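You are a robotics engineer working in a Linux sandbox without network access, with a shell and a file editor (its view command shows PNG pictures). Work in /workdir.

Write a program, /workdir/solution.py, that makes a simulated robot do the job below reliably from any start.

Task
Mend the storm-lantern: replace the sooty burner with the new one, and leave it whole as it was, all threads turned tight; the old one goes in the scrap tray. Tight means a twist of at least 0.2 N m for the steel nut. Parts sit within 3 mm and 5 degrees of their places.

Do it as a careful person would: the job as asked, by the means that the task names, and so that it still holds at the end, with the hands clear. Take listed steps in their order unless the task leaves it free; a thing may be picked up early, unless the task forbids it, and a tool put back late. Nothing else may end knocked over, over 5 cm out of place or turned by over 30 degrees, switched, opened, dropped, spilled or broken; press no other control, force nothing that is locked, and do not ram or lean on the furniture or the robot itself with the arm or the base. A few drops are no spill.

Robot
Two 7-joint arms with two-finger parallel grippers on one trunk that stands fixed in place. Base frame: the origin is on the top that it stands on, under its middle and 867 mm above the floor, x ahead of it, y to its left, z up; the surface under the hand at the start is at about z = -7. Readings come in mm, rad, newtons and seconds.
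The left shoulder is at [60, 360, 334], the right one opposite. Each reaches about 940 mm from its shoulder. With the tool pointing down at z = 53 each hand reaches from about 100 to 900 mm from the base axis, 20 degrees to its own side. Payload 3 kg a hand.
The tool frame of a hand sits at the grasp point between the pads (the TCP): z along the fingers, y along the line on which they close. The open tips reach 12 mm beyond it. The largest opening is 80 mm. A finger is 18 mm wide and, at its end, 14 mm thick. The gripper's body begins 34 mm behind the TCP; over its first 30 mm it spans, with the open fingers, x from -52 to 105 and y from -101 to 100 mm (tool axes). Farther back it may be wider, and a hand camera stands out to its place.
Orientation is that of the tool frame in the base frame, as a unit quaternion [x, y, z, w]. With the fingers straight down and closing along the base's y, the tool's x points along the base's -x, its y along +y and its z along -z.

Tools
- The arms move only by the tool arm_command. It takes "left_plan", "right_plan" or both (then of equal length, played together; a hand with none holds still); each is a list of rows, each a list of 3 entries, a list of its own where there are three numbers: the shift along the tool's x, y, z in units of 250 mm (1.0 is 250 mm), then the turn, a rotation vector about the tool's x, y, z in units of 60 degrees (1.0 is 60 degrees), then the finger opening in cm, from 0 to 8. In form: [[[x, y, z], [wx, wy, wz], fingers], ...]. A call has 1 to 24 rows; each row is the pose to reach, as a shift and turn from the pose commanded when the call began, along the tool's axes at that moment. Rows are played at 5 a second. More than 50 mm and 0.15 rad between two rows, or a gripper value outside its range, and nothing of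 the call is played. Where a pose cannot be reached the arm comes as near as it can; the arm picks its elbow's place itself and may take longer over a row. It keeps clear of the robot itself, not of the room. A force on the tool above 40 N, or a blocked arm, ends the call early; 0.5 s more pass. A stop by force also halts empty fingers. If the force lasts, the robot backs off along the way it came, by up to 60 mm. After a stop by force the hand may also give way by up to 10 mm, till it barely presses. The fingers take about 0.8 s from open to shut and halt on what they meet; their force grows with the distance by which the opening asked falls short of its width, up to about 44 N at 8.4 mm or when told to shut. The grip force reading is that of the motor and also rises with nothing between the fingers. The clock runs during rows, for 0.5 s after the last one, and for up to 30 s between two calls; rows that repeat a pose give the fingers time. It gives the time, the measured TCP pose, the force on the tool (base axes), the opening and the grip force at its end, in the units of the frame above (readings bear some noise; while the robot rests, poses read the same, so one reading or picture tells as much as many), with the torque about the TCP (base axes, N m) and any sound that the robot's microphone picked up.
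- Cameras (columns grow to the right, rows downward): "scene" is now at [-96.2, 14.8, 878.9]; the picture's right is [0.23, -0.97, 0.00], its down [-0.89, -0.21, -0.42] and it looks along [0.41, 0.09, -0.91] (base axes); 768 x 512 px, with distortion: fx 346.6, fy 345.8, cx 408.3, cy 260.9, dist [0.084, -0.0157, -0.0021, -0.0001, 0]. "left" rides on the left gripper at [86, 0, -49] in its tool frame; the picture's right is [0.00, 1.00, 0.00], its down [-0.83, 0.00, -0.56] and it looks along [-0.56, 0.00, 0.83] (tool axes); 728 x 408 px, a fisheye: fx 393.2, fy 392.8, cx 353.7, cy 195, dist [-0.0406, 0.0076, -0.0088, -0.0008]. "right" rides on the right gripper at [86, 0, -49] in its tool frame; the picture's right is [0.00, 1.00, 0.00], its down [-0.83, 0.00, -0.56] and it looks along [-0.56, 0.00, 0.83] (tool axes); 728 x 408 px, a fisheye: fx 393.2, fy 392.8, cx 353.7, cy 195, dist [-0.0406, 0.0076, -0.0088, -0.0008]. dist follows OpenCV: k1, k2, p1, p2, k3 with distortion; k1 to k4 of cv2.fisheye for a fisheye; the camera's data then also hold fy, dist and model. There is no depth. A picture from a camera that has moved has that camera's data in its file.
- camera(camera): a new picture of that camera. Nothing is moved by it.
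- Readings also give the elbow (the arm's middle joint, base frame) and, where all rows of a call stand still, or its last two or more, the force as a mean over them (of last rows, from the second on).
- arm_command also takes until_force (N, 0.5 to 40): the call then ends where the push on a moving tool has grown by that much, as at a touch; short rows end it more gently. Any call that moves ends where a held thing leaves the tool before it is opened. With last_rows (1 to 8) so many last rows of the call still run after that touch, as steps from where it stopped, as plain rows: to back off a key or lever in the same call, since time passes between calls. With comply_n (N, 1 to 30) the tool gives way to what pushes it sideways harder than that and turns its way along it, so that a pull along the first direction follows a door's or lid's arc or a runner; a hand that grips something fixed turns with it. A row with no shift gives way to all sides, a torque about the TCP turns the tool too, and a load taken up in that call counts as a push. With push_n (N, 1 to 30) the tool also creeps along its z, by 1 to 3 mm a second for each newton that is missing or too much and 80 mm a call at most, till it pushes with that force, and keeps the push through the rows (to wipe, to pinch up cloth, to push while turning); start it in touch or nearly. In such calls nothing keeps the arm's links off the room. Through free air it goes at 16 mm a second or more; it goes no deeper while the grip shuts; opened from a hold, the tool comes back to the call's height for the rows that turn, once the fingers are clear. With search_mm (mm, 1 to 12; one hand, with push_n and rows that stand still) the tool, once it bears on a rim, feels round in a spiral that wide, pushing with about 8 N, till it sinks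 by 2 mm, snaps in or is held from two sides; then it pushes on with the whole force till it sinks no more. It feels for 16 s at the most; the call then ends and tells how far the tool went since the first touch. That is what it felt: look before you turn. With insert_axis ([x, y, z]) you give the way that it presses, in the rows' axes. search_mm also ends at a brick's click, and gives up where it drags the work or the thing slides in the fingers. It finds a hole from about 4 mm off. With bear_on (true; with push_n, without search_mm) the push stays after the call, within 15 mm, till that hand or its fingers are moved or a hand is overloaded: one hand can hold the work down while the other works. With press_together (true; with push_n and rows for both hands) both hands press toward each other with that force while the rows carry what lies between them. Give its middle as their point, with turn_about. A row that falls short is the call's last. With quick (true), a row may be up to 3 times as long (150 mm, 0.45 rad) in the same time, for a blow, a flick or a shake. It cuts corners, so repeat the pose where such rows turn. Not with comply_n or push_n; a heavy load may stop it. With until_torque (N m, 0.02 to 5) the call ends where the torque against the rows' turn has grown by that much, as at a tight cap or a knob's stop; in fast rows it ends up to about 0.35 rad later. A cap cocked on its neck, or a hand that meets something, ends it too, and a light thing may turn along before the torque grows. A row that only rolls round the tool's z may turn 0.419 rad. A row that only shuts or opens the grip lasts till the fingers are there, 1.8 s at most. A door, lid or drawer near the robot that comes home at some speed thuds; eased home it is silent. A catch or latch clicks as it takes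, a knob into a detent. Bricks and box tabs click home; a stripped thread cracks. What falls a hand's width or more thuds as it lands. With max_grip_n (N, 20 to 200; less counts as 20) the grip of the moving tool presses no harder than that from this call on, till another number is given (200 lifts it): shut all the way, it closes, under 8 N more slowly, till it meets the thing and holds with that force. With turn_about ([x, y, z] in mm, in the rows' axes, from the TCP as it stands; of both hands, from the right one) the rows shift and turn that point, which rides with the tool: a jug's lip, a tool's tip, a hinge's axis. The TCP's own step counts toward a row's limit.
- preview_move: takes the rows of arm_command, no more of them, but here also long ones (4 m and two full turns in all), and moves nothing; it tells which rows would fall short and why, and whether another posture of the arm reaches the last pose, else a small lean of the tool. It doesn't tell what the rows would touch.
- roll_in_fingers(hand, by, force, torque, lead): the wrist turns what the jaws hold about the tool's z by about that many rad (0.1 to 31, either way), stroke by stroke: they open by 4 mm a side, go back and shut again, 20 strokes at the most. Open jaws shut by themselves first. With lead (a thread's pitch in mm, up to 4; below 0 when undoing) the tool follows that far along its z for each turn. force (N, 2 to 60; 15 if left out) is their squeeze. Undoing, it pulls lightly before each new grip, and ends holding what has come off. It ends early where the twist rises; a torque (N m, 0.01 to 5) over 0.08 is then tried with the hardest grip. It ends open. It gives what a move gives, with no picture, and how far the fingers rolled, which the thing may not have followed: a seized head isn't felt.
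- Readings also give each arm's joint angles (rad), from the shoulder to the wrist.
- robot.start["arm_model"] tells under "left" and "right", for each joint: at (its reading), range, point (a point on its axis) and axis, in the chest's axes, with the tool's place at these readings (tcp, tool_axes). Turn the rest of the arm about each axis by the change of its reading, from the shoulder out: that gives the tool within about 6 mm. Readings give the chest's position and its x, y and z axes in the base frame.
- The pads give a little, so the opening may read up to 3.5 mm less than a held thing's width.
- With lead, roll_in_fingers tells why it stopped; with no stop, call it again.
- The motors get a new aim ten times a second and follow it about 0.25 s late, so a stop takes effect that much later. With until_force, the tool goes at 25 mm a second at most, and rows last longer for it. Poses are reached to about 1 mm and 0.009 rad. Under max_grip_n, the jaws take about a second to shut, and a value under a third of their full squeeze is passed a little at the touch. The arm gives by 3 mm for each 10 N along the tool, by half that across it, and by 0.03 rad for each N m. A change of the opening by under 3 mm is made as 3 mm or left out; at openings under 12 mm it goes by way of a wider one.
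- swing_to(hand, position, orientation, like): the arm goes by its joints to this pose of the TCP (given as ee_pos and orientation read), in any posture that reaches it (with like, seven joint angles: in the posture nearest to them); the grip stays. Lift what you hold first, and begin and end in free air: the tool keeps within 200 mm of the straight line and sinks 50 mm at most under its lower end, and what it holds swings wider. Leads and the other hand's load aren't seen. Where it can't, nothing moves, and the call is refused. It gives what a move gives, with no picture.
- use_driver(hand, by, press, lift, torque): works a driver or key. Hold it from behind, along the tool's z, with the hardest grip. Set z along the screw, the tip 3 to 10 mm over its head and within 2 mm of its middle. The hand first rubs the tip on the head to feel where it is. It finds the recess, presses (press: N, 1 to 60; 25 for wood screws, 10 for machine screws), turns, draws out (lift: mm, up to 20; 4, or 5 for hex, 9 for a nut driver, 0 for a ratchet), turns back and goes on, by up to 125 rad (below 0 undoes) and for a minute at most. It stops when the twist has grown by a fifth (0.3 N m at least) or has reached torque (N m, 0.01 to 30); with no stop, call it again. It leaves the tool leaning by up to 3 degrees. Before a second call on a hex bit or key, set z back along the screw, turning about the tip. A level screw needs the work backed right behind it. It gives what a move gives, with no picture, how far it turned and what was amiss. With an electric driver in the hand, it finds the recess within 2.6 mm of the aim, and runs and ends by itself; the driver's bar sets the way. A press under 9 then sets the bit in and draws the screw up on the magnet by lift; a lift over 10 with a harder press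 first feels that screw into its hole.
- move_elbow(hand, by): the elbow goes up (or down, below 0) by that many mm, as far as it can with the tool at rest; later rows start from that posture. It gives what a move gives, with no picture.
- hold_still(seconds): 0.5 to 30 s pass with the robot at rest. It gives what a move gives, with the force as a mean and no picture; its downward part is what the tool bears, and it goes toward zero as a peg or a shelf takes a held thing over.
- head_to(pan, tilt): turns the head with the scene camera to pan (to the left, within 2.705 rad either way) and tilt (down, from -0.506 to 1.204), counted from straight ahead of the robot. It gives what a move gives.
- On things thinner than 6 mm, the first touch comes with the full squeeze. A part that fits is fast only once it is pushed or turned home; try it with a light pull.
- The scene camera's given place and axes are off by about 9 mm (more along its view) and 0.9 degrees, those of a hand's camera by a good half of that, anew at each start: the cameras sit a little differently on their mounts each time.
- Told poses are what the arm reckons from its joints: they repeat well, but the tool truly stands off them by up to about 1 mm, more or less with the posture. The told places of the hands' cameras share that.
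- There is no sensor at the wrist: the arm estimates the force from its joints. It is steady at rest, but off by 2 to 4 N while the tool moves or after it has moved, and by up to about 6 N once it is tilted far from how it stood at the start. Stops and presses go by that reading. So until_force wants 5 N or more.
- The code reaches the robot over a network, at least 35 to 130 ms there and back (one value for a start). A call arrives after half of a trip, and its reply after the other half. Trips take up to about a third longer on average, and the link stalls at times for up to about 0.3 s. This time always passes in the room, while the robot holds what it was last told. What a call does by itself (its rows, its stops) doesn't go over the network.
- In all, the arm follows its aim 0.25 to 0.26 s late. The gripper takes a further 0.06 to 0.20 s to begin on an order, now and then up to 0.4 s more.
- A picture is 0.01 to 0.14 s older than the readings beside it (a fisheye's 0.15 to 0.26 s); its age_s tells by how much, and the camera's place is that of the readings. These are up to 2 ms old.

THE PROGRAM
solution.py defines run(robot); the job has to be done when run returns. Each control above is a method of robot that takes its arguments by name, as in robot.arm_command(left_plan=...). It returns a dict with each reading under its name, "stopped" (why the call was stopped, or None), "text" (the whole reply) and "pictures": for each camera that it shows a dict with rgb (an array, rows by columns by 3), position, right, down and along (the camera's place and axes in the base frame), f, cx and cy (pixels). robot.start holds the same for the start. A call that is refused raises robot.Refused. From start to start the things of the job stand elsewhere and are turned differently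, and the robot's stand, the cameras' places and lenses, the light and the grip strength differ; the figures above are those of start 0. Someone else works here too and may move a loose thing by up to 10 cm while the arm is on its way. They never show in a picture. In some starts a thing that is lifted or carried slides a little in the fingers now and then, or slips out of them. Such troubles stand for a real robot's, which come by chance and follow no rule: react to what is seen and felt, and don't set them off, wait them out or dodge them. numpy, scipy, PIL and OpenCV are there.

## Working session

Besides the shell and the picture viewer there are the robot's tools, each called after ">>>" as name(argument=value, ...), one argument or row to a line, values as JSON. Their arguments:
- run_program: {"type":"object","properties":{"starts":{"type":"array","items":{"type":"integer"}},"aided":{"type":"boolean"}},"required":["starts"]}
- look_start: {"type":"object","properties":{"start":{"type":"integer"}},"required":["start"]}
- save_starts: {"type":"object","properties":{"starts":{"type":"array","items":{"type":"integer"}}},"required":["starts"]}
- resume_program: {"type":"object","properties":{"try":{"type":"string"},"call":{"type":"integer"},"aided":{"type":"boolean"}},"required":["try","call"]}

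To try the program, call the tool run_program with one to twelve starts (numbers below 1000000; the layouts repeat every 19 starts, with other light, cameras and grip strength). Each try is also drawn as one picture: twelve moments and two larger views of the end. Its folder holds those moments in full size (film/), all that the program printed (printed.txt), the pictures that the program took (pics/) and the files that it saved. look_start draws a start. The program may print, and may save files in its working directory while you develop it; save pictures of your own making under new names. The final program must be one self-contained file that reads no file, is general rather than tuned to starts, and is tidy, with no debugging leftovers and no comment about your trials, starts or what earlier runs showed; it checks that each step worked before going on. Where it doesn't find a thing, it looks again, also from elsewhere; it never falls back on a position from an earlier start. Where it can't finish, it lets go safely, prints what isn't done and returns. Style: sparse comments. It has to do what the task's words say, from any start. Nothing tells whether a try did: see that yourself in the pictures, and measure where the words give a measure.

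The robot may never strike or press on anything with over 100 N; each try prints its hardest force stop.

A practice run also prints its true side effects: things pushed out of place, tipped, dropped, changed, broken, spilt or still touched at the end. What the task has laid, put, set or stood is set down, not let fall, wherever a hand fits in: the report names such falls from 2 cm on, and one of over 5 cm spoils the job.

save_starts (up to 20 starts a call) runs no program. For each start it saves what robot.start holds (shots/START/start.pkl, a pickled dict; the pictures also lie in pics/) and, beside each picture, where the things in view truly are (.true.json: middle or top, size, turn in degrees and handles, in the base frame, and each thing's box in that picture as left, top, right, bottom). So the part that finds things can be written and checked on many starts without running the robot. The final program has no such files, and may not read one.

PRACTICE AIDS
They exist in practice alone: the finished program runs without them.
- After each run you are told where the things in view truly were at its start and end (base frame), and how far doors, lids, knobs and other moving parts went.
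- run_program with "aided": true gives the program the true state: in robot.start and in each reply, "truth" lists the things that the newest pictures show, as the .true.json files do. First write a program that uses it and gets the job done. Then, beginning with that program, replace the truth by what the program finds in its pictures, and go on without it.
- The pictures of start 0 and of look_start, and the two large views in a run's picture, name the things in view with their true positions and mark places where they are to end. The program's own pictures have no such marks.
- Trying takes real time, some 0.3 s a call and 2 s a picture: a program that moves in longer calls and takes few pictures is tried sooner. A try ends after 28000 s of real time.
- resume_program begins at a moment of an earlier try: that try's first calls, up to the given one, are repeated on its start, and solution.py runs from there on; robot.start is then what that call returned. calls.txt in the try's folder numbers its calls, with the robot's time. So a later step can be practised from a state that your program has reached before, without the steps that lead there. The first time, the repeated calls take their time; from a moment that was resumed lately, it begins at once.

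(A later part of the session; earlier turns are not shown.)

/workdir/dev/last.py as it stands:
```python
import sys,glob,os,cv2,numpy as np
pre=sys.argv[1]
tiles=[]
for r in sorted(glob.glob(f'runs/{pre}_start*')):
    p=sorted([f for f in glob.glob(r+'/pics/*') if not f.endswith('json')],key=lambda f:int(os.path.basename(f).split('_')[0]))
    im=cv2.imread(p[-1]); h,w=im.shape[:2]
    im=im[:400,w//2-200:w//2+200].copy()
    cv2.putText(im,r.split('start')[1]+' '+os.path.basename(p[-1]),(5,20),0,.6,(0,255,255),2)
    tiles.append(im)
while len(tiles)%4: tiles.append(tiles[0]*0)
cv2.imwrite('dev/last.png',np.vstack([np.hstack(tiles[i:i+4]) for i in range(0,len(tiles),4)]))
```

>>> run_program(
  starts=[160,167,174,175,176,177,178,179,180,181,182,183],
)

```text
start 160: the program ran to its end; ended at 1737 s after 981 calls; force stops 0; side effects: none; picture: runs/054_start160/film.png
truly, at the start (base frame, mm): red lantern tank middle [276.0, 38.0, 94.0], turned -91.0 degrees; new burner middle [171.0, 290.0, 24.0], turned 152.0 degrees; glass chimney middle [276.0, 38.0, 105.0], turned -91.0 degrees; red lantern hood middle [276.0, 38.0, 174.0], turned -91.0 degrees; steel nut middle [276.0, 93.0, 174.0], turned -91.0 degrees; steel nut middle [275.0, -17.0, 174.0], turned -91.0 degrees; sooty burner middle [276.0, 38.0, 63.0], turned -91.0 degrees; scrap top [331.0, -131.0, 5.0], turned -83.0 degrees; filter top middle [747.0, -328.0, 342.0], turned -83.0 degrees; soda maker head middle [735.0, -108.0, 318.0], turned to 80.0 degrees (shut 0.0, open 80.0); filter tap middle [608.0, -345.0, 180.0], turned to 0.0 degrees (shut 0.0, open 90.0); filter crock middle [724.0, -331.0, 212.0], turned -83.0 degrees; nut cracker lever middle [645.0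, 214.0, 199.0], turned to -75.0 degrees (shut -75.0, open 4.0); gas button middle [790.0, -101.0, 327.0], slid to -0.0 (shut 0.0, open 5.0); filter stand middle [754.0, -327.0, 65.0], turned -83.0 degrees; pressing cup middle [628.0, 484.0, 194.0], slid to 82.0 (shut 0.0, open 82.0)
truly, at the end (base frame, mm): red lantern tank middle [277.0, 39.0, 94.0], turned -93.0 degrees; new burner middle [277.0, 40.0, 63.0], turned 163.0 degrees; glass chimney middle [276.0, 39.0, 105.0], turned 137.0 degrees; red lantern hood middle [277.0, 39.0, 174.0], turned -93.0 degrees; steel nut middle [280.0, 94.0, 174.0], turned -40.0 degrees; steel nut middle [274.0, -16.0, 174.0], turned 89.0 degrees; sooty burner middle [332.0, -138.0, 28.0], turned 164.0 degrees; scrap top [333.0, -137.0, 5.0], turned -82.0 degrees; coffee bean jar middle [395.0, 788.0, 42.0], turned -83.0 degrees; coffee caddy middle [277.0, 683.0, 35.0], turned -83.0 degrees
truly, parts that move: soda maker head turns from 0 (shut) to 80 (open) degrees: 80 at the start, 80 to 80 on the way, 80 at the end; filter tap turns from 0 (shut) to 90 (open) degrees: 0 at the start, 0 to 0 on the way, 0 at the end; nut cracker lever turns from -75 (shut) to 4 (open) degrees: -75 at the start, -75 to -75 on the way, -75 at the end; gas button slides from 0 (shut) to 5 (open) mm: -0 at the start, -0 to -0 on the way, -0 at the end; pressing cup slides from 0 (shut) to 82 (open) mm: 82 at the start, 82 to 82 on the way, 82 at the end; wind-up lamp switch turns from -11 (shut) to 11 (open) degrees: -11 at the start, -11 to -11 on the way, -11 at the end; lamp crank turns from 0 (shut) to 360 (open) degrees: -0 at the start, -0 to -0 on the way, -0 at the end
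Trying again: the new burner left the fingers
Trying again: no hand can get at the new burner
Trying again: no hand can get at the new burner
Trying again: no hand can get at the new burner
Trying again: no hand can get at the new burner
Trying again: no hand can get at the new burner
Trying again: no hand can get at the new burner
Trying again: the new burner left the fingers
Trying again: the nut left the fingers
Trying again: no hand can get at the nut
Trying again: the new burner left the fingers
A nut took a twist of 0.60 N m
A nut took a twist of 0.38 N m
The lantern is mended

start 167: the program ran to its end; ended at 1524 s after 901 calls; force stops 0; side effects: none; picture: runs/054_start167/film.png
truly, at the start (base frame, mm): red lantern tank middle [230.0, 151.0, 95.0], turned -105.0 degrees; new burner middle [366.0, 363.0, 10.0], turned 18.0 degrees; glass chimney middle [230.0, 151.0, 107.0], turned -105.0 degrees; red lantern hood middle [230.0, 151.0, 175.0], turned -105.0 degrees; steel nut middle [244.0, 205.0, 175.0], turned -105.0 degrees; steel nut middle [216.0, 98.0, 175.0], turned -105.0 degrees; sooty burner middle [230.0, 151.0, 64.0], turned -105.0 degrees; scrap top [270.0, -164.0, 7.0], turned -89.0 degrees; soda maker head middle [716.0, -193.0, 320.0], turned to 80.0 degrees (shut 0.0, open 80.0); nut cracker lever middle [680.0, 139.0, 200.0], turned to -75.0 degrees (shut -75.0, open 4.0); soda bottle middle [557.0, -65.0, 94.0], turned -93.0 degrees; gas button middle [771.0, -195.0, 328.0], slid to -0.0 (shut 0.0, open 5.0); pecan middle [575.0, 4.0, 4.0], turned -13.0 degrees; pressing cup middle [709.0, 408.0, 195.0], slid to 82.0 (shut 0.0, open 82.0); pecan middle [578.0, 59.0, 4.0], turned -13.0 degrees; pecan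 middle [620.0, 2.0, 4.0], turned -13.0 degrees
truly, at the end (base frame, mm): red lantern tank middle [229.0, 154.0, 95.0], turned -106.0 degrees; new burner middle [229.0, 154.0, 64.0], turned 157.0 degrees; glass chimney middle [228.0, 155.0, 107.0], turned -115.0 degrees; red lantern hood middle [228.0, 155.0, 175.0], turned -106.0 degrees; steel nut middle [244.0, 207.0, 175.0], turned 173.0 degrees; steel nut middle [213.0, 101.0, 175.0], turned 106.0 degrees; sooty burner middle [263.0, -163.0, 27.0], turned -111.0 degrees; scrap top [266.0, -165.0, 7.0], turned -89.0 degrees; wind-up lamp switch middle [494.0, -583.0, 126.0], turned to -11.0 degrees (shut -11.0, open 11.0); lamp crank middle [487.0, -719.0, 43.0], turned to -0.0 degrees (shut 0.0, open 360.0); coffee caddy middle [395.0, 663.0, 36.0], turned -93.0 degrees; coffee bean jar middle [529.0, 747.0, 44.0], turned -93.0 degrees; wind-up lamp middle [492.0, -613.0, 59.0], turned -93.0 degrees
truly, parts that move: soda maker head turns from 0 (shut) to 80 (open) degrees: 80 at the start, 80 to 80 on the way, 80 at the end; nut cracker lever turns from -75 (shut) to 4 (open) degrees: -75 at the start, -75 to -75 on the way, -75 at the end; gas button slides from 0 (shut) to 5 (open) mm: -0 at the start, -0 to -0 on the way, -0 at the end; pressing cup slides from 0 (shut) to 82 (open) mm: 82 at the start, 82 to 82 on the way, 82 at the end; wind-up lamp switch turns from -11 (shut) to 11 (open) degrees: -11 at the start, -11 to -11 on the way, -11 at the end; lamp crank turns from 0 (shut) to 360 (open) degrees: -0 at the start, -0 to -0 on the way, -0 at the end; filter tap turns from 0 (shut) to 90 (open) degrees: 0 at the start, 0 to 0 on the way, 0 at the end
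Trying again: the new burner left the fingers
Trying again: the new burner left the fingers
Trying again: the new burner is not where it was
A nut took a twist of 0.60 N m
A nut took a twist of 0.58 N m
The lantern is mended

start 174: the program ran to its end; ended at 1384 s after 816 calls; force stops 0; side effects: none; picture: runs/054_start174/film.png
truly, at the start (base frame, mm): red lantern tank middle [273.0, 106.0, 96.0], turned -105.0 degrees; new burner middle [243.0, 342.0, 27.0], turned -178.0 degrees; glass chimney middle [273.0, 106.0, 108.0], turned -105.0 degrees; red lantern hood middle [273.0, 106.0, 176.0], turned -105.0 degrees; steel nut middle [287.0, 159.0, 176.0], turned -105.0 degrees; steel nut middle [259.0, 53.0, 176.0], turned -105.0 degrees; sooty burner middle [273.0, 106.0, 65.0], turned -105.0 degrees; scrap top [289.0, -154.0, 8.0], turned -94.0 degrees; soda maker head middle [710.0, -203.0, 321.0], turned to 80.0 degrees (shut 0.0, open 80.0); filter top middle [685.0, -422.0, 345.0], turned -93.0 degrees; soda maker middle [702.0, -202.0, 160.0], turned -93.0 degrees; nut cracker lever middle [674.0, 129.0, 201.0], turned to -75.0 degrees (shut -75.0, open 4.0); pressing cup middle [703.0, 398.0, 196.0], slid to 82.0 (shut 0.0, open 82.0); filter crock middle [662.0, -421.0, 215.0], turned -93.0 degrees; soda bottle middle [551.0, -75.0, 95.0], turned -93.0 degrees; filter tap middle [545.0, -415.0, 182.0], turned to 0.0 degrees (shut 0.0, open 90.0)
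truly, at the end (base frame, mm): red lantern tank middle [273.0, 107.0, 96.0], turned -107.0 degrees; new burner middle [273.0, 106.0, 65.0], turned 45.0 degrees; glass chimney middle [273.0, 107.0, 108.0], turned -115.0 degrees; red lantern hood middle [273.0, 107.0, 176.0], turned -107.0 degrees; steel nut middle [289.0, 160.0, 176.0], turned -12.0 degrees; steel nut middle [257.0, 54.0, 176.0], turned -67.0 degrees; sooty burner middle [290.0, -155.0, 31.0], turned -130.0 degrees; scrap top [289.0, -153.0, 8.0], turned -94.0 degrees; wind-up lamp switch middle [487.0, -593.0, 127.0], turned to -11.0 degrees (shut -11.0, open 11.0); lamp crank middle [481.0, -729.0, 44.0], turned to -0.0 degrees (shut 0.0, open 360.0); coffee caddy middle [389.0, 653.0, 37.0], turned -93.0 degrees; wind-up lamp middle [485.0, -623.0, 60.0], turned -93.0 degrees; coffee bean jar middle [523.0, 737.0, 45.0], turned -93.0 degrees
truly, parts that move: soda maker head turns from 0 (shut) to 80 (open) degrees: 80 at the start, 80 to 80 on the way, 80 at the end; nut cracker lever turns from -75 (shut) to 4 (open) degrees: -75 at the start, -75 to -75 on the way, -75 at the end; pressing cup slides from 0 (shut) to 82 (open) mm: 82 at the start, 82 to 82 on the way, 82 at the end; filter tap turns from 0 (shut) to 90 (open) degrees: 0 at the start, 0 to 0 on the way, 0 at the end; wind-up lamp switch turns from -11 (shut) to 11 (open) degrees: -11 at the start, -11 to -11 on the way, -11 at the end; lamp crank turns from 0 (shut) to 360 (open) degrees: -0 at the start, -0 to -0 on the way, -0 at the end
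A nut took a twist of 0.43 N m
A nut took a twist of 0.25 N m
The lantern is mended

start 175: the program ran to its end; ended at 1250 s after 763 calls; force stops 0; side effects: none; picture: runs/054_start175/film.png
truly, at the start (base frame, mm): red lantern tank middle [224.0, 190.0, 100.0], turned -79.0 degrees; new burner middle [189.0, 366.0, 31.0], turned -163.0 degrees; glass chimney middle [224.0, 190.0, 112.0], turned -79.0 degrees; red lantern hood middle [224.0, 190.0, 180.0], turned -79.0 degrees; steel nut middle [213.0, 244.0, 180.0], turned -79.0 degrees; steel nut middle [235.0, 136.0, 180.0], turned -79.0 degrees; sooty burner middle [224.0, 190.0, 69.0], turned -79.0 degrees; scrap top [214.0, 3.0, 12.0], turned -108.0 degrees; nut cracker lever middle [659.0, 186.0, 205.0], turned to -75.0 degrees (shut -75.0, open 4.0); soda maker head middle [722.0, -142.0, 325.0], turned to 80.0 degrees (shut 0.0, open 80.0); soda bottle middle [553.0, -28.0, 99.0], turned -88.0 degrees; gas button middle [777.0, -140.0, 333.0], slid to -0.0 (shut 0.0, open 5.0); pecan middle [563.0, 97.0, 9.0], turned -8.0 degrees; pecan middle [565.0, 42.0, 9.0], turned -8.0 degrees; pecan middle [608.0, 99.0, 9.0], turned -8.0 degrees; pecan middle [610.0, 44.0, 9.0], turned -8.0 degrees
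truly, at the end (base frame, mm): red lantern tank middle [224.0, 188.0, 100.0], turned -81.0 degrees; new burner middle [224.0, 188.0, 69.0], turned 56.0 degrees; glass chimney middle [225.0, 188.0, 112.0], turned -90.0 degrees; red lantern hood middle [224.0, 188.0, 180.0], turned -81.0 degrees; steel nut middle [216.0, 242.0, 180.0], turned 172.0 degrees; steel nut middle [233.0, 134.0, 180.0], turned -26.0 degrees; sooty burner middle [213.0, 3.0, 35.0], turned -84.0 degrees; scrap top [214.0, 4.0, 12.0], turned -108.0 degrees; wind-up lamp switch middle [531.0, -549.0, 131.0], turned to -11.0 degrees (shut -11.0, open 11.0); coffee bean jar middle [459.0, 779.0, 49.0], turned -88.0 degrees; coffee caddy middle [333.0, 685.0, 41.0], turned -88.0 degrees; lamp crank middle [535.0, -686.0, 48.0], turned to -0.0 degrees (shut 0.0, open 360.0)
truly, parts that move: nut cracker lever turns from -75 (shut) to 4 (open) degrees: -75 at the start, -75 to -75 on the way, -75 at the end; soda maker head turns from 0 (shut) to 80 (open) degrees: 80 at the start, 80 to 80 on the way, 80 at the end; gas button slides from 0 (shut) to 5 (open) mm: -0 at the start, -0 to -0 on the way, -0 at the end; pressing cup slides from 0 (shut) to 82 (open) mm: 82 at the start, 82 to 82 on the way, 82 at the end; wind-up lamp switch turns from -11 (shut) to 11 (open) degrees: -11 at the start, -11 to -11 on the way, -11 at the end; filter tap turns from 0 (shut) to 90 (open) degrees: 0 at the start, 0 to 0 on the way, 0 at the end; lamp crank turns from 0 (shut) to 360 (open) degrees: -0 at the start, -0 to -0 on the way, -0 at the end
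A nut took a twist of 0.46 N m
A nut took a twist of 0.41 N m
The lantern is mended

start 176: the program ran to its end; ended at 1342 s after 832 calls; force stops 0; side effects: none; picture: runs/054_start176/film.png
truly, at the start (base frame, mm): red lantern tank middle [258.0, 32.0, 94.0], turned -114.0 degrees; new burner middle [182.0, 175.0, 24.0], turned 65.0 degrees; glass chimney middle [258.0, 32.0, 105.0], turned -114.0 degrees; red lantern hood middle [258.0, 32.0, 174.0], turned -114.0 degrees; steel nut middle [280.0, 82.0, 174.0], turned -114.0 degrees; steel nut middle [236.0, -19.0, 174.0], turned -114.0 degrees; sooty burner middle [258.0, 32.0, 63.0], turned -114.0 degrees; scrap top [296.0, -145.0, 5.0], turned -91.0 degrees; soda maker head middle [700.0, -178.0, 318.0], turned to 80.0 degrees (shut 0.0, open 80.0); gas button middle [755.0, -178.0, 326.0], slid to -0.0 (shut 0.0, open 5.0); nut cracker lever middle [654.0, 153.0, 198.0], turned to -75.0 degrees (shut -75.0, open 4.0); filter top middle [681.0, -397.0, 342.0], turned -91.0 degrees; pressing cup middle [675.0, 423.0, 194.0], slid to 82.0 (shut 0.0, open 82.0); soda bottle middle [537.0, -55.0, 92.0], turned -91.0 degrees; filter tap middle [541.0, -395.0, 179.0], turned to 0.0 degrees (shut 0.0, open 90.0); soda maker middle [692.0, -177.0, 157.0], turned -91.0 degrees
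truly, at the end (base frame, mm): red lantern tank middle [259.0, 32.0, 94.0], turned -114.0 degrees; new burner middle [260.0, 32.0, 63.0], turned 82.0 degrees; glass chimney middle [260.0, 31.0, 105.0], turned -20.0 degrees; red lantern hood middle [260.0, 31.0, 174.0], turned -114.0 degrees; steel nut middle [282.0, 82.0, 174.0], turned 172.0 degrees; steel nut middle [237.0, -18.0, 174.0], turned -130.0 degrees; sooty burner middle [297.0, -146.0, 28.0], turned -137.0 degrees; scrap top [296.0, -145.0, 5.0], turned -91.0 degrees; wind-up lamp switch middle [488.0, -574.0, 125.0], turned to -11.0 degrees (shut -11.0, open 11.0); lamp crank middle [485.0, -710.0, 41.0], turned to -0.0 degrees (shut 0.0, open 360.0); coffee bean jar middle [486.0, 756.0, 42.0], turned -91.0 degrees; coffee caddy middle [355.0, 669.0, 34.0], turned -91.0 degrees; wind-up lamp middle [487.0, -604.0, 57.0], turned -91.0 degrees
truly, parts that move: soda maker head turns from 0 (shut) to 80 (open) degrees: 80 at the start, 80 to 80 on the way, 80 at the end; gas button slides from 0 (shut) to 5 (open) mm: -0 at the start, -0 to -0 on the way, -0 at the end; nut cracker lever turns from -75 (shut) to 4 (open) degrees: -75 at the start, -75 to -75 on the way, -75 at the end; pressing cup slides from 0 (shut) to 82 (open) mm: 82 at the start, 82 to 82 on the way, 82 at the end; filter tap turns from 0 (shut) to 90 (open) degrees: 0 at the start, 0 to 0 on the way, 0 at the end; wind-up lamp switch turns from -11 (shut) to 11 (open) degrees: -11 at the start, -11 to -11 on the way, -11 at the end; lamp crank turns from 0 (shut) to 360 (open) degrees: -0 at the start, -0 to -0 on the way, -0 at the end
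A nut took a twist of 0.35 N m
A nut took a twist of 0.41 N m
The lantern is mended

start 177: the program ran to its end; ended at 1239 s after 743 calls; force stops 0; side effects: none; picture: runs/054_start177/film.png
truly, at the start (base frame, mm): red lantern tank middle [292.0, -80.0, 94.0], turned -91.0 degrees; new burner middle [214.0, 108.0, 25.0], turned 67.0 degrees; glass chimney middle [292.0, -80.0, 106.0], turned -91.0 degrees; red lantern hood middle [292.0, -80.0, 174.0], turned -91.0 degrees; steel nut middle [293.0, -25.0, 174.0], turned -91.0 degrees; steel nut middle [291.0, -135.0, 174.0], turned -91.0 degrees; sooty burner middle [292.0, -80.0, 63.0], turned -91.0 degrees; scrap top [363.0, -280.0, 6.0], turned -80.0 degrees; nut cracker lever middle [655.0, 83.0, 199.0], turned to -75.0 degrees (shut -75.0, open 4.0); filter tap middle [652.0, -476.0, 180.0], turned to 0.0 degrees (shut 0.0, open 90.0); filter top middle [790.0, -451.0, 343.0], turned -80.0 degrees; soda maker head middle [765.0, -232.0, 319.0], turned to 80.0 degrees (shut 0.0, open 80.0); pressing cup middle [622.0, 352.0, 194.0], slid to 82.0 (shut 0.0, open 82.0); soda bottle middle [581.0, -144.0, 93.0], turned -80.0 degrees; gas button middle [819.0, -222.0, 327.0], slid to -0.0 (shut 0.0, open 5.0); filter crock middle [768.0, -455.0, 213.0], turned -80.0 degrees
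truly, at the end (base frame, mm): red lantern tank middle [291.0, -74.0, 94.0], turned -95.0 degrees; new burner middle [292.0, -74.0, 63.0], turned 26.0 degrees; glass chimney middle [292.0, -75.0, 106.0], turned -92.0 degrees; red lantern hood middle [292.0, -74.0, 174.0], turned -95.0 degrees; steel nut middle [296.0, -19.0, 174.0], turned -9.0 degrees; steel nut middle [287.0, -129.0, 174.0], turned -145.0 degrees; sooty burner middle [363.0, -281.0, 29.0], turned -34.0 degrees; scrap top [363.0, -280.0, 6.0], turned -80.0 degrees; wind-up lamp switch middle [636.0, -662.0, 125.0], turned to -11.0 degrees (shut -11.0, open 11.0); water jug middle [483.0, -598.0, 68.0], turned 70.0 degrees; coffee bean jar middle [370.0, 641.0, 43.0], turned -80.0 degrees
truly, parts that move: nut cracker lever turns from -75 (shut) to 4 (open) degrees: -75 at the start, -75 to -75 on the way, -75 at the end; filter tap turns from 0 (shut) to 90 (open) degrees: 0 at the start, 0 to 0 on the way, 0 at the end; soda maker head turns from 0 (shut) to 80 (open) degrees: 80 at the start, 80 to 80 on the way, 80 at the end; pressing cup slides from 0 (shut) to 82 (open) mm: 82 at the start, 82 to 82 on the way, 82 at the end; gas button slides from 0 (shut) to 5 (open) mm: -0 at the start, -0 to -0 on the way, -0 at the end; wind-up lamp switch turns from -11 (shut) to 11 (open) degrees: -11 at the start, -11 to -11 on the way, -11 at the end
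A nut took a twist of 0.41 N m
A nut took a twist of 0.45 N m
The lantern is mended

start 178: the program ran to its end; ended at 1286 s after 767 calls; force stops 0; side effects: none; picture: runs/054_start178/film.png
truly, at the start (base frame, mm): red lantern tank middle [225.0, -183.0, 92.0], turned -69.0 degrees; new burner middle [169.0, -20.0, 23.0], turned -67.0 degrees; glass chimney middle [225.0, -183.0, 104.0], turned -69.0 degrees; red lantern hood middle [225.0, -183.0, 172.0], turned -69.0 degrees; steel nut middle [205.0, -132.0, 172.0], turned -69.0 degrees; steel nut middle [245.0, -235.0, 172.0], turned -69.0 degrees; sooty burner middle [225.0, -183.0, 61.0], turned -69.0 degrees; scrap top [275.0, -343.0, 4.0], turned -83.0 degrees; filter tap middle [604.0, -549.0, 178.0], turned to 0.0 degrees (shut 0.0, open 90.0); nut cracker lever middle [639.0, 10.0, 197.0], turned to -75.0 degrees (shut -75.0, open 4.0); water jug middle [429.0, -661.0, 66.0], turned 67.0 degrees; mug middle [460.0, -473.0, 37.0], turned -63.0 degrees; filter top middle [743.0, -532.0, 341.0], turned -83.0 degrees; wind-up lamp switch middle [577.0, -734.0, 123.0], turned to -11.0 degrees (shut -11.0, open 11.0); wiping cloth middle [322.0, -526.0, -7.0], its own corners [[235.0, -453.0, -3.0], [249.0, -609.0, -7.0], [406.0, -597.0, -4.0], [391.0, -441.0, -7.0]], 100% lying open; filter crock middle [721.0, -534.0, 211.0], turned -83.0 degrees
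truly, at the end (base frame, mm): red lantern tank middle [226.0, -183.0, 92.0], turned -71.0 degrees; new burner middle [225.0, -182.0, 61.0], turned -120.0 degrees; glass chimney middle [225.0, -183.0, 104.0], turned -68.0 degrees; red lantern hood middle [225.0, -182.0, 172.0], turned -71.0 degrees; steel nut middle [208.0, -131.0, 172.0], turned -19.0 degrees; steel nut middle [244.0, -235.0, 172.0], turned -56.0 degrees; sooty burner middle [275.0, -346.0, 27.0], turned -17.0 degrees; scrap top [275.0, -344.0, 4.0], turned -83.0 degrees; wind-up lamp switch middle [577.0, -734.0, 123.0], turned to -11.0 degrees (shut -11.0, open 11.0); water jug middle [429.0, -661.0, 66.0], turned 67.0 degrees; filter tap middle [604.0, -549.0, 178.0], turned to 0.0 degrees (shut 0.0, open 90.0)
truly, parts that move: filter tap turns from 0 (shut) to 90 (open) degrees: 0 at the start, 0 to 0 on the way, 0 at the end; nut cracker lever turns from -75 (shut) to 4 (open) degrees: -75 at the start, -75 to -75 on the way, -75 at the end; wind-up lamp switch turns from -11 (shut) to 11 (open) degrees: -11 at the start, -11 to -11 on the way, -11 at the end; soda maker head turns from 0 (shut) to 80 (open) degrees: 80 at the start, 80 to 80 on the way, 80 at the end; pressing cup slides from 0 (shut) to 82 (open) mm: 82 at the start, 82 to 82 on the way, 82 at the end
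A nut took a twist of 0.49 N m
A nut took a twist of 0.38 N m
The lantern is mended

start 179: the program ran to its end; ended at 1297 s after 749 calls; force stops 0; side effects: none; picture: runs/054_start179/film.png
truly, at the start (base frame, mm): red lantern tank middle [276.0, 38.0, 101.0], turned -91.0 degrees; new burner middle [171.0, 290.0, 31.0], turned 152.0 degrees; glass chimney middle [276.0, 38.0, 112.0], turned -91.0 degrees; red lantern hood middle [276.0, 38.0, 181.0], turned -91.0 degrees; steel nut middle [276.0, 93.0, 181.0], turned -91.0 degrees; steel nut middle [275.0, -17.0, 181.0], turned -91.0 degrees; sooty burner middle [276.0, 38.0, 70.0], turned -91.0 degrees; scrap top [331.0, -131.0, 12.0], turned -83.0 degrees; soda maker head middle [735.0, -108.0, 325.0], turned to 80.0 degrees (shut 0.0, open 80.0); filter tap middle [608.0, -345.0, 187.0], turned to 0.0 degrees (shut 0.0, open 90.0); filter top middle [747.0, -328.0, 349.0], turned -83.0 degrees; filter crock middle [724.0, -331.0, 219.0], turned -83.0 degrees; gas button middle [790.0, -101.0, 334.0], slid to -0.0 (shut 0.0, open 5.0); nut cracker lever middle [645.0, 214.0, 206.0], turned to -75.0 degrees (shut -75.0, open 4.0); soda maker middle [727.0, -109.0, 164.0], turned -83.0 degrees; filter stand middle [754.0, -327.0, 72.0], turned -83.0 degrees
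truly, at the end (base frame, mm): red lantern tank middle [276.0, 37.0, 101.0], turned -91.0 degrees; new burner middle [275.0, 37.0, 70.0], turned 25.0 degrees; glass chimney middle [275.0, 38.0, 112.0], turned -94.0 degrees; red lantern hood middle [275.0, 38.0, 181.0], turned -91.0 degrees; steel nut middle [277.0, 92.0, 181.0], turned -23.0 degrees; steel nut middle [274.0, -18.0, 181.0], turned -161.0 degrees; sooty burner middle [331.0, -132.0, 35.0], turned 163.0 degrees; scrap top [331.0, -131.0, 12.0], turned -83.0 degrees; coffee bean jar middle [395.0, 788.0, 49.0], turned -83.0 degrees; coffee caddy middle [277.0, 683.0, 42.0], turned -83.0 degrees; wind-up lamp switch middle [580.0, -529.0, 132.0], turned to -11.0 degrees (shut -11.0, open 11.0)
truly, parts that move: soda maker head turns from 0 (shut) to 80 (open) degrees: 80 at the start, 80 to 80 on the way, 80 at the end; filter tap turns from 0 (shut) to 90 (open) degrees: 0 at the start, 0 to 0 on the way, 0 at the end; gas button slides from 0 (shut) to 5 (open) mm: -0 at the start, -0 to -0 on the way, -0 at the end; nut cracker lever turns from -75 (shut) to 4 (open) degrees: -75 at the start, -75 to -75 on the way, -75 at the end; pressing cup slides from 0 (shut) to 82 (open) mm: 82 at the start, 82 to 82 on the way, 82 at the end; wind-up lamp switch turns from -11 (shut) to 11 (open) degrees: -11 at the start, -11 to -11 on the way, -11 at the end; lamp crank turns from 0 (shut) to 360 (open) degrees: -0 at the start, -0 to -0 on the way, -0 at the end
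Trying again: a pose was out of reach
Trying again: a pose was out of reach
A nut took a twist of 0.41 N m
A nut took a twist of 0.40 N m
The lantern is mended

start 180: the program ran to its end; ended at 1218 s after 738 calls; force stops 0; side effects: none; picture: runs/054_start180/film.png
truly, at the start (base frame, mm): red lantern tank middle [219.0, -134.0, 95.0], turned -65.0 degrees; new burner middle [150.0, 46.0, 26.0], turned -78.0 degrees; glass chimney middle [219.0, -134.0, 107.0], turned -65.0 degrees; red lantern hood middle [219.0, -134.0, 175.0], turned -65.0 degrees; steel nut middle [196.0, -85.0, 175.0], turned -65.0 degrees; steel nut middle [243.0, -184.0, 175.0], turned -65.0 degrees; sooty burner middle [219.0, -134.0, 64.0], turned -65.0 degrees; scrap top [311.0, -290.0, 7.0], turned -148.0 degrees; nut cracker lever middle [638.0, -40.0, 200.0], turned to -75.0 degrees (shut -75.0, open 4.0); soda maker head middle [768.0, -347.0, 320.0], turned to 80.0 degrees (shut 0.0, open 80.0); soda bottle middle [579.0, -271.0, 94.0], turned -76.0 degrees; pressing cup middle [589.0, 226.0, 195.0], slid to 82.0 (shut 0.0, open 82.0); nut cracker middle [586.0, -53.0, 31.0], turned -76.0 degrees; gas button middle [822.0, -334.0, 328.0], slid to -0.0 (shut 0.0, open 5.0); pecan middle [607.0, -135.0, 4.0], turned 4.0 degrees; pecan middle [563.0, -146.0, 4.0], turned 4.0 degrees
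truly, at the end (base frame, mm): red lantern tank middle [220.0, -135.0, 95.0], turned -66.0 degrees; new burner middle [220.0, -135.0, 64.0], turned -67.0 degrees; glass chimney middle [220.0, -136.0, 107.0], turned -46.0 degrees; red lantern hood middle [221.0, -135.0, 175.0], turned -66.0 degrees; steel nut middle [198.0, -85.0, 175.0], turned 17.0 degrees; steel nut middle [242.0, -186.0, 175.0], turned 52.0 degrees; sooty burner middle [312.0, -291.0, 30.0], turned 8.0 degrees; scrap top [312.0, -290.0, 7.0], turned -148.0 degrees; water jug middle [510.0, -731.0, 69.0], turned 74.0 degrees; filter tap middle [671.0, -598.0, 181.0], turned to 0.0 degrees (shut 0.0, open 90.0); wind-up lamp switch middle [667.0, -785.0, 126.0], turned to -11.0 degrees (shut -11.0, open 11.0)
truly, parts that move: nut cracker lever turns from -75 (shut) to 4 (open) degrees: -75 at the start, -75 to -75 on the way, -75 at the end; soda maker head turns from 0 (shut) to 80 (open) degrees: 80 at the start, 80 to 80 on the way, 80 at the end; pressing cup slides from 0 (shut) to 82 (open) mm: 82 at the start, 82 to 82 on the way, 82 at the end; gas button slides from 0 (shut) to 5 (open) mm: -0 at the start, -0 to -0 on the way, -0 at the end; filter tap turns from 0 (shut) to 90 (open) degrees: 0 at the start, 0 to 0 on the way, 0 at the end; wind-up lamp switch turns from -11 (shut) to 11 (open) degrees: -11 at the start, -11 to -11 on the way, -11 at the end
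A nut took a twist of 0.41 N m
A nut took a twist of 0.51 N m
The lantern is mended

start 181: the program ran to its end; ended at 1260 s after 779 calls; force stops 0; side effects: none; picture: runs/054_start181/film.png
truly, at the start (base frame, mm): red lantern tank middle [238.0, -118.0, 98.0], turned -83.0 degrees; new burner middle [189.0, 36.0, 28.0], turned 93.0 degrees; glass chimney middle [238.0, -118.0, 109.0], turned -83.0 degrees; red lantern hood middle [238.0, -118.0, 178.0], turned -83.0 degrees; steel nut middle [232.0, -63.0, 178.0], turned -83.0 degrees; steel nut middle [244.0, -173.0, 178.0], turned -83.0 degrees; sooty burner middle [238.0, -118.0, 67.0], turned -83.0 degrees; scrap top [282.0, -346.0, 9.0], turned -87.0 degrees; nut cracker lever middle [639.0, -45.0, 202.0], turned to -75.0 degrees (shut -75.0, open 4.0); pressing cup middle [632.0, 226.0, 198.0], slid to 82.0 (shut 0.0, open 82.0); filter tap middle [584.0, -602.0, 183.0], turned to 0.0 degrees (shut 0.0, open 90.0); mug middle [442.0, -520.0, 42.0], turned -65.0 degrees; tumbler middle [584.0, 91.0, 39.0], turned -85.0 degrees; scrap tray middle [282.0, -346.0, 16.0], turned -87.0 degrees; nut cracker middle [586.0, -49.0, 33.0], turned -85.0 degrees; soda maker head middle [719.0, -369.0, 322.0], turned to 80.0 degrees (shut 0.0, open 80.0)
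truly, at the end (base frame, mm): red lantern tank middle [238.0, -123.0, 98.0], turned -82.0 degrees; new burner middle [238.0, -123.0, 67.0], turned 71.0 degrees; glass chimney middle [237.0, -124.0, 109.0], turned -85.0 degrees; red lantern hood middle [237.0, -123.0, 178.0], turned -82.0 degrees; steel nut middle [230.0, -69.0, 178.0], turned -90.0 degrees; steel nut middle [246.0, -177.0, 178.0], turned 44.0 degrees; sooty burner middle [282.0, -348.0, 32.0], turned -81.0 degrees; scrap top [282.0, -347.0, 9.0], turned -87.0 degrees; wind-up lamp switch middle [550.0, -785.0, 129.0], turned to -11.0 degrees (shut -11.0, open 11.0); filter tap middle [584.0, -602.0, 183.0], turned to 0.0 degrees (shut 0.0, open 90.0); water jug middle [404.0, -707.0, 71.0], turned 65.0 degrees; filter top middle [723.0, -590.0, 346.0], turned -85.0 degrees; wind-up lamp middle [552.0, -815.0, 61.0], turned -85.0 degrees
truly, parts that move: nut cracker lever turns from -75 (shut) to 4 (open) degrees: -75 at the start, -75 to -75 on the way, -75 at the end; pressing cup slides from 0 (shut) to 82 (open) mm: 82 at the start, 82 to 82 on the way, 82 at the end; filter tap turns from 0 (shut) to 90 (open) degrees: 0 at the start, 0 to 0 on the way, 0 at the end; soda maker head turns from 0 (shut) to 80 (open) degrees: 80 at the start, 80 to 80 on the way, 80 at the end; gas button slides from 0 (shut) to 5 (open) mm: -0 at the start, -0 to -0 on the way, -0 at the end; wind-up lamp switch turns from -11 (shut) to 11 (open) degrees: -11 at the start, -11 to -11 on the way, -11 at the end
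Trying again: the nut left the fingers
A nut took a twist of 0.44 N m
A nut took a twist of 0.40 N m
The lantern is mended

start 182: the program ran to its end; ended at 1261 s after 747 calls; force stops 0; side effects: none; picture: runs/054_start182/film.png
truly, at the start (base frame, mm): red lantern tank middle [260.0, 55.0, 94.0], turned -79.0 degrees; new burner middle [366.0, 315.0, 9.0], turned -12.0 degrees; glass chimney middle [260.0, 55.0, 105.0], turned -79.0 degrees; red lantern hood middle [260.0, 55.0, 174.0], turned -79.0 degrees; steel nut middle [250.0, 109.0, 174.0], turned -79.0 degrees; steel nut middle [271.0, 1.0, 174.0], turned -79.0 degrees; sooty burner middle [260.0, 55.0, 63.0], turned -79.0 degrees; scrap top [309.0, -89.0, 5.0], turned -84.0 degrees; soda maker head middle [738.0, -80.0, 318.0], turned to 80.0 degrees (shut 0.0, open 80.0); nut cracker lever middle [642.0, 239.0, 199.0], turned to -75.0 degrees (shut -75.0, open 4.0); filter top middle [753.0, -300.0, 342.0], turned -82.0 degrees; filter tap middle [615.0, -320.0, 180.0], turned to 0.0 degrees (shut 0.0, open 90.0); gas button middle [793.0, -73.0, 327.0], slid to -0.0 (shut 0.0, open 5.0); pressing cup middle [621.0, 509.0, 194.0], slid to 82.0 (shut 0.0, open 82.0); filter crock middle [731.0, -303.0, 212.0], turned -82.0 degrees; soda bottle middle [558.0, 16.0, 92.0], turned -82.0 degrees
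truly, at the end (base frame, mm): red lantern tank middle [263.0, 56.0, 94.0], turned -79.0 degrees; new burner middle [264.0, 57.0, 63.0], turned 72.0 degrees; glass chimney middle [264.0, 56.0, 105.0], turned 85.0 degrees; red lantern hood middle [264.0, 56.0, 174.0], turned -79.0 degrees; steel nut middle [253.0, 110.0, 174.0], turned 30.0 degrees; steel nut middle [273.0, 2.0, 174.0], turned -13.0 degrees; sooty burner middle [310.0, -88.0, 28.0], turned -7.0 degrees; scrap top [310.0, -88.0, 5.0], turned -84.0 degrees; coffee bean jar middle [382.0, 809.0, 42.0], turned -82.0 degrees; pressing cup middle [621.0, 509.0, 194.0], slid to 82.0 (shut 0.0, open 82.0); coffee caddy middle [266.0, 702.0, 35.0], turned -82.0 degrees
truly, parts that move: soda maker head turns from 0 (shut) to 80 (open) degrees: 80 at the start, 80 to 80 on the way, 80 at the end; nut cracker lever turns from -75 (shut) to 4 (open) degrees: -75 at the start, -75 to -75 on the way, -75 at the end; filter tap turns from 0 (shut) to 90 (open) degrees: 0 at the start, 0 to 0 on the way, 0 at the end; gas button slides from 0 (shut) to 5 (open) mm: -0 at the start, -0 to -0 on the way, -0 at the end; pressing cup slides from 0 (shut) to 82 (open) mm: 82 at the start, 82 to 82 on the way, 82 at the end; wind-up lamp switch turns from -11 (shut) to 11 (open) degrees: -11 at the start, -11 to -11 on the way, -11 at the end; lamp crank turns from 0 (shut) to 360 (open) degrees: -0 at the start, -0 to -0 on the way, -0 at the end
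A nut took a twist of 0.31 N m
A nut took a twist of 0.25 N m
The lantern is mended

start 183: the program ran to its end; ended at 1379 s after 801 calls; force stops 0; side effects: none; picture: runs/054_start183/film.png
truly, at the start (base frame, mm): red lantern tank middle [237.0, -95.0, 101.0], turned -56.0 degrees; new burner middle [188.0, 38.0, 32.0], turned 54.0 degrees; glass chimney middle [237.0, -95.0, 113.0], turned -56.0 degrees; red lantern hood middle [237.0, -95.0, 181.0], turned -56.0 degrees; steel nut middle [206.0, -49.0, 181.0], turned -56.0 degrees; steel nut middle [267.0, -141.0, 181.0], turned -56.0 degrees; sooty burner middle [237.0, -95.0, 70.0], turned -56.0 degrees; scrap top [289.0, -254.0, 13.0], turned 78.0 degrees; nut cracker lever middle [680.0, -25.0, 206.0], turned to -75.0 degrees (shut -75.0, open 4.0); pressing cup middle [646.0, 243.0, 201.0], slid to 82.0 (shut 0.0, open 82.0); soda maker head middle [790.0, -340.0, 326.0], turned to 80.0 degrees (shut 0.0, open 80.0); mug middle [529.0, -517.0, 46.0], turned -60.0 degrees; filter tap middle [677.0, -585.0, 187.0], turned to 0.0 degrees (shut 0.0, open 90.0); wiping cloth middle [395.0, -579.0, 2.0], its own corners [[303.0, -511.0, 6.0], [326.0, -666.0, 2.0], [482.0, -645.0, 5.0], [458.0, -489.0, 2.0]], 100% lying open; soda bottle middle [606.0, -252.0, 100.0], turned -80.0 degrees; gas button middle [844.0, -330.0, 334.0], slid to -0.0 (shut 0.0, open 5.0)
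truly, at the end (base frame, mm): red lantern tank middle [238.0, -98.0, 101.0], turned -58.0 degrees; new burner middle [238.0, -99.0, 70.0], turned 170.0 degrees; glass chimney middle [238.0, -99.0, 113.0], turned -56.0 degrees; red lantern hood middle [238.0, -98.0, 181.0], turned -58.0 degrees; steel nut middle [209.0, -51.0, 181.0], turned 24.0 degrees; steel nut middle [267.0, -145.0, 181.0], turned -63.0 degrees; sooty burner middle [289.0, -256.0, 36.0], turned 174.0 degrees; scrap top [289.0, -255.0, 13.0], turned 78.0 degrees; water jug middle [509.0, -707.0, 75.0], turned 70.0 degrees; wind-up lamp switch middle [662.0, -771.0, 132.0], turned to -11.0 degrees (shut -11.0, open 11.0); filter tap middle [677.0, -585.0, 187.0], turned to 0.0 degrees (shut 0.0, open 90.0)
truly, parts that move: nut cracker lever turns from -75 (shut) to 4 (open) degrees: -75 at the start, -75 to -75 on the way, -75 at the end; pressing cup slides from 0 (shut) to 82 (open) mm: 82 at the start, 82 to 82 on the way, 82 at the end; soda maker head turns from 0 (shut) to 80 (open) degrees: 80 at the start, 80 to 80 on the way, 80 at the end; filter tap turns from 0 (shut) to 90 (open) degrees: 0 at the start, 0 to 0 on the way, 0 at the end; gas button slides from 0 (shut) to 5 (open) mm: -0 at the start, -0 to -0 on the way, -0 at the end; wind-up lamp switch turns from -11 (shut) to 11 (open) degrees: -11 at the start, -11 to -11 on the way, -11 at the end
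Trying again: the hand met something
A nut took a twist of 0.45 N m
A nut took a twist of 0.37 N m
The lantern is mended
```

```bash
cd /workdir; python dev/last.py 054; md5sum solution.py runs/054_start183/solution.py; grep -nE "open\(|pickle|truth|imread|imwrite|\.save\(|np\.load|TODO|debug" solution.py; echo "--- comments"; grep -n "#" solution.py | cut -c1-150; echo "--- prints"; grep -n "print(" solution.py | cut -c1-140; python -m pyflakes solution.py 2>&1 | head -5
```

```text
a3abc657fb0d9fbcb8250ac6af6a7d20  solution.py
a3abc657fb0d9fbcb8250ac6af6a7d20  runs/054_start183/solution.py
--- comments
20:STEEP = -.55  # the fingers point down by at least this much
31:# ---------------------------------------------------------------- geometry
89:# ---------------------------------------------------------------- shapes
142:THREAD = 6  # turns of 1 mm that a nut makes on its post
152:       *[lathe('dark', (3.1, z)) for z in (-.05, 15.05)] * 3]  # the bore counts thrice: it tells the two sides apart
240:    leans = (0,)  # how far off a resting tilt it may be let go
301:# ---------------------------------------------------------------- vision
303:# Weights of the relative step in red, green and blue from outside to inside, and of any step.
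308:# Mean and spread of log red/green, log green/blue and log brightness, counted from the table's wood.
313:HUE = (1, -.3, .09)  # this mix of the three cancels the wood's grain
435:    if 'soot' in paint:  # in front of the blue tray
437:    if 'glass' in paint:  # glass only draws the colour behind it a little toward grey
667:            layers.append(above & ~wood_behind(z) & (z < 115 + (beyond / 13) ** 2))  # only low things adjoin the board
670:        solid[heights < 220] |= ((np.abs(beyond - 162) < 12) & (GRID[..., 0] > 300))[::4, ::4]  # glass shows no colour
702:# ---------------------------------------------------------------- arms
704:# The hand as blocks in the tool's frame: middle, half size, corner radius. The first is a finger.
709:# Points of the hand that keep away from the other arm, and the cost of a pose that barely does.
711:# The wrist and forearm as rows of balls: distance up the forearm, sideways spread, radius.
713:# The robot's two pedestals and its mast.
863:            clear = raised(self.aim, 40)  # the hand dips while the posture changes
941:# ---------------------------------------------------------------- handling
943:SURE = 0.36  # the share of its outline that a thing has to show
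944:FARTHEST = 460  # the wrists stay this side of the back of the table, which the looks do not chart
1123:        if thing.unseen:  # the other hand will have a look
1210:                if part.paint == 'glass' and part.tilt > 45:  # the two ends of the glass are alike
1338:            part.pose = arm.grasp  # the table will right a part that has swivelled
1352:        # A touch that comes early by the same height twice in a row is the table's after all.
1367:# ---------------------------------------------------------------- the job
1369:TIGHT = 0.22  # N m
1656:            for _ in range(angle // 10):  # ends well short of the hood's cap
--- prints
1432:                print(f'Trying again: {trouble}')
1668:                print(f'A nut took a twist of {max(twists):.2f} N m')
1702:        print('The new burner is out of its socket: opening the lantern again')
1735:        print(f'Stopped: {trouble}')
1738:        print('Not done: ' + '; '.join(name for name, _ in steps) if steps else 'The lantern is mended')
python3.13: No module named pyflakes
```

View /workdir/dev/last.png

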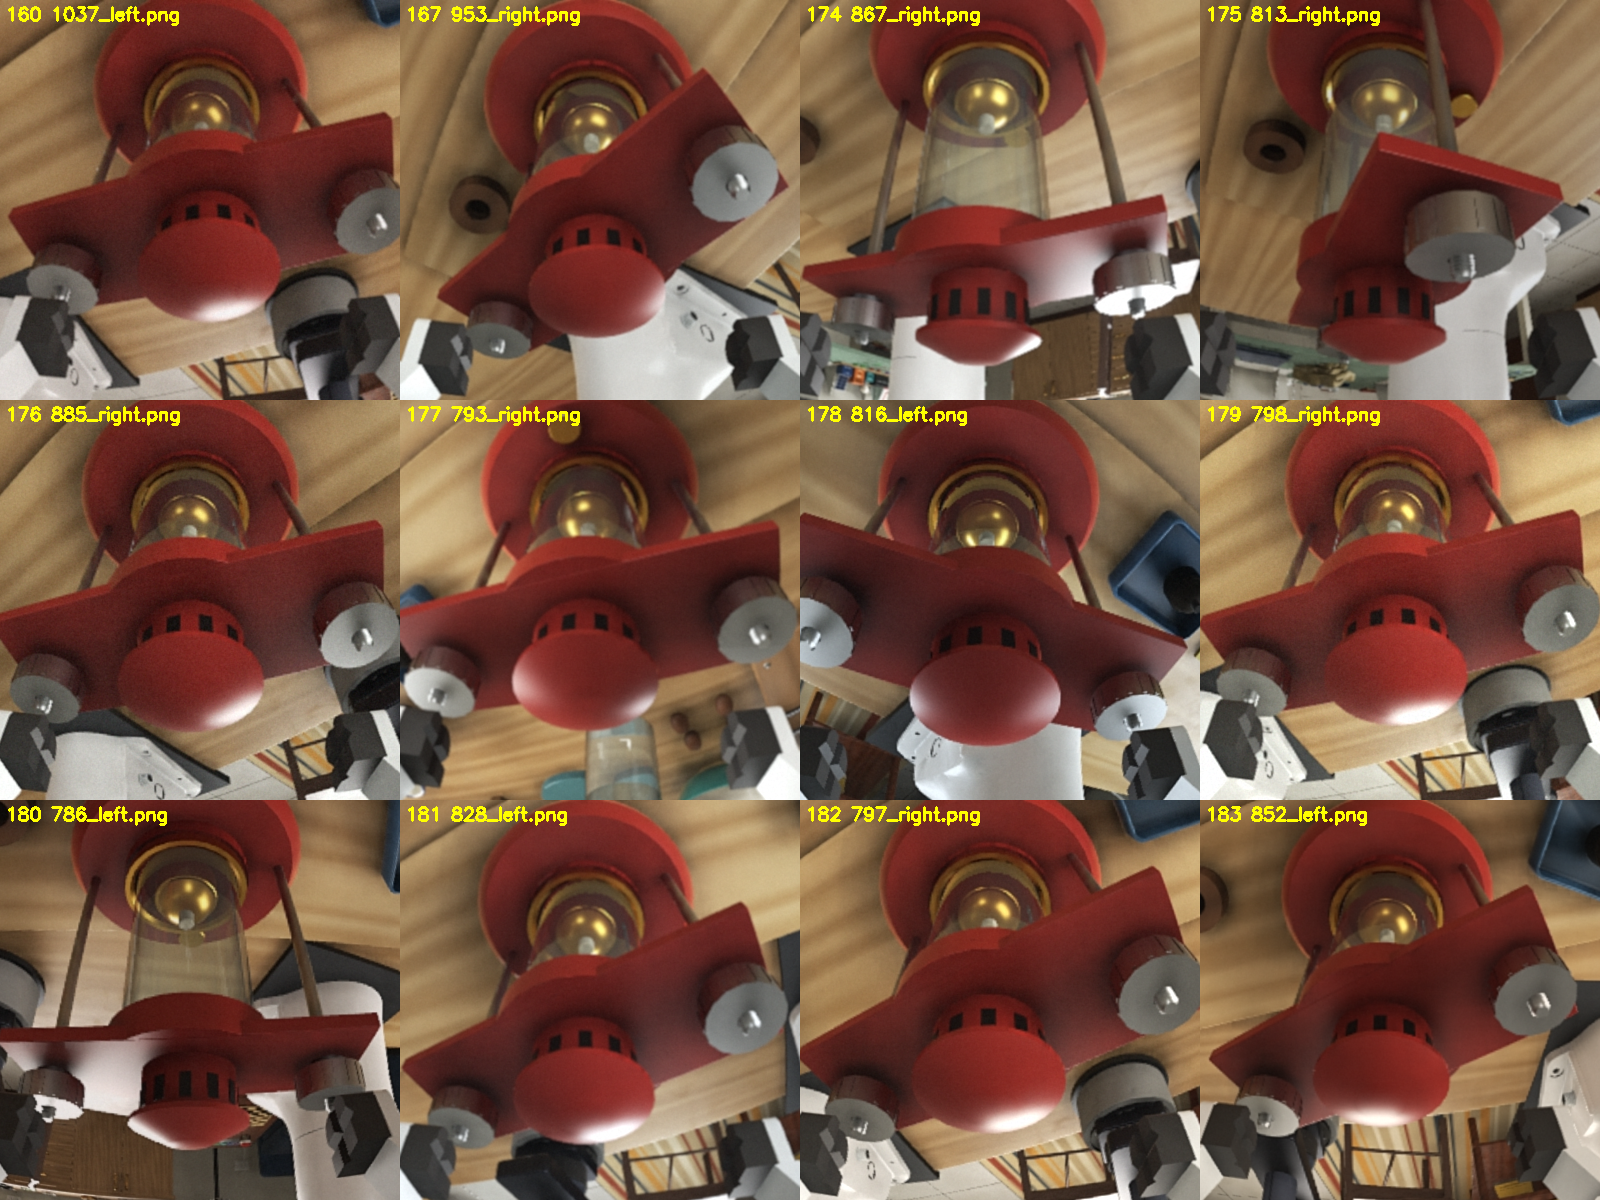

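View /workdir/runs/054_start160/film.png

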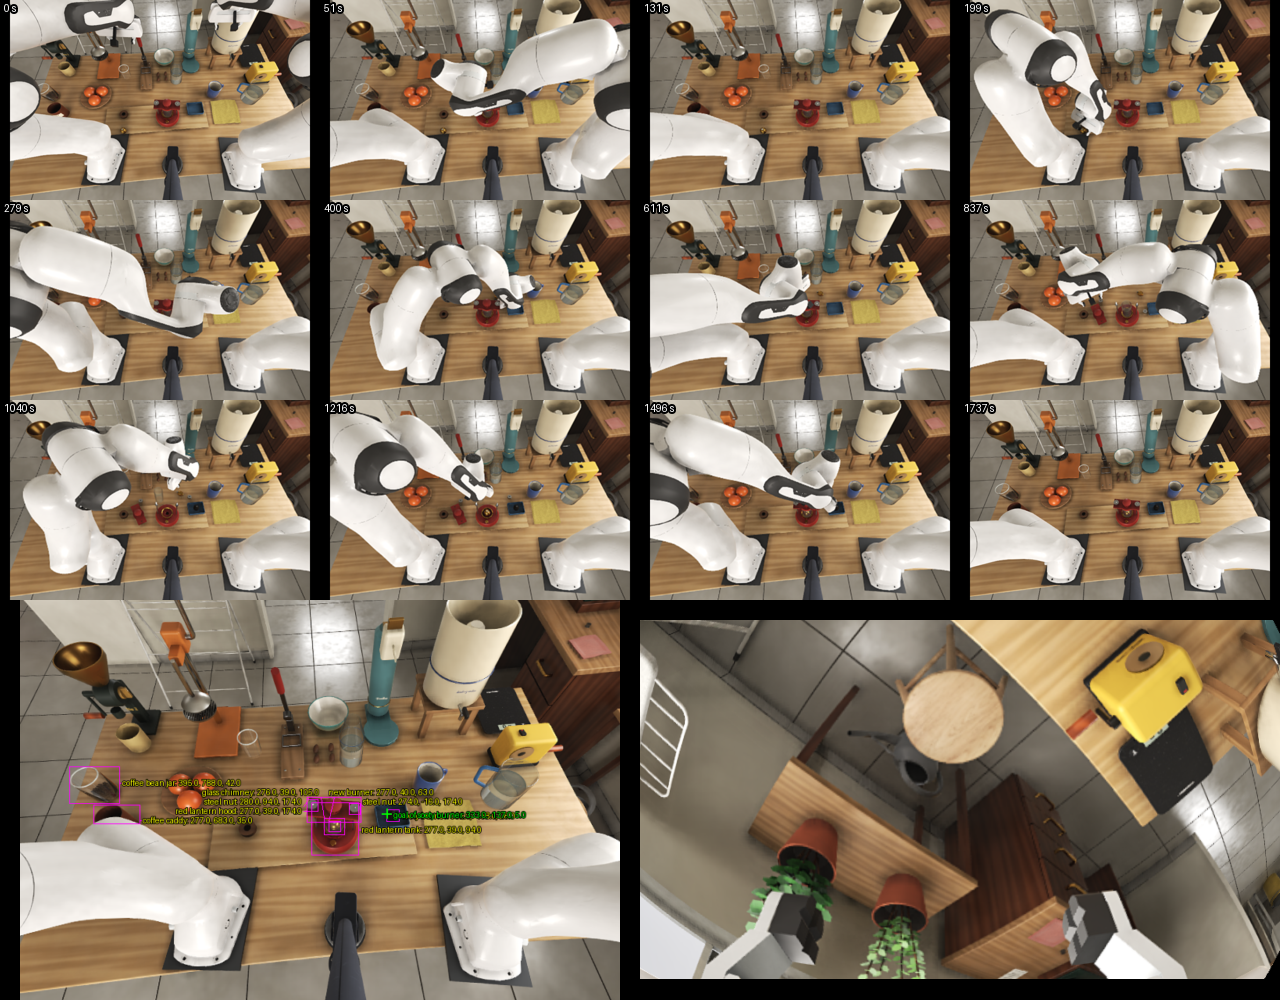

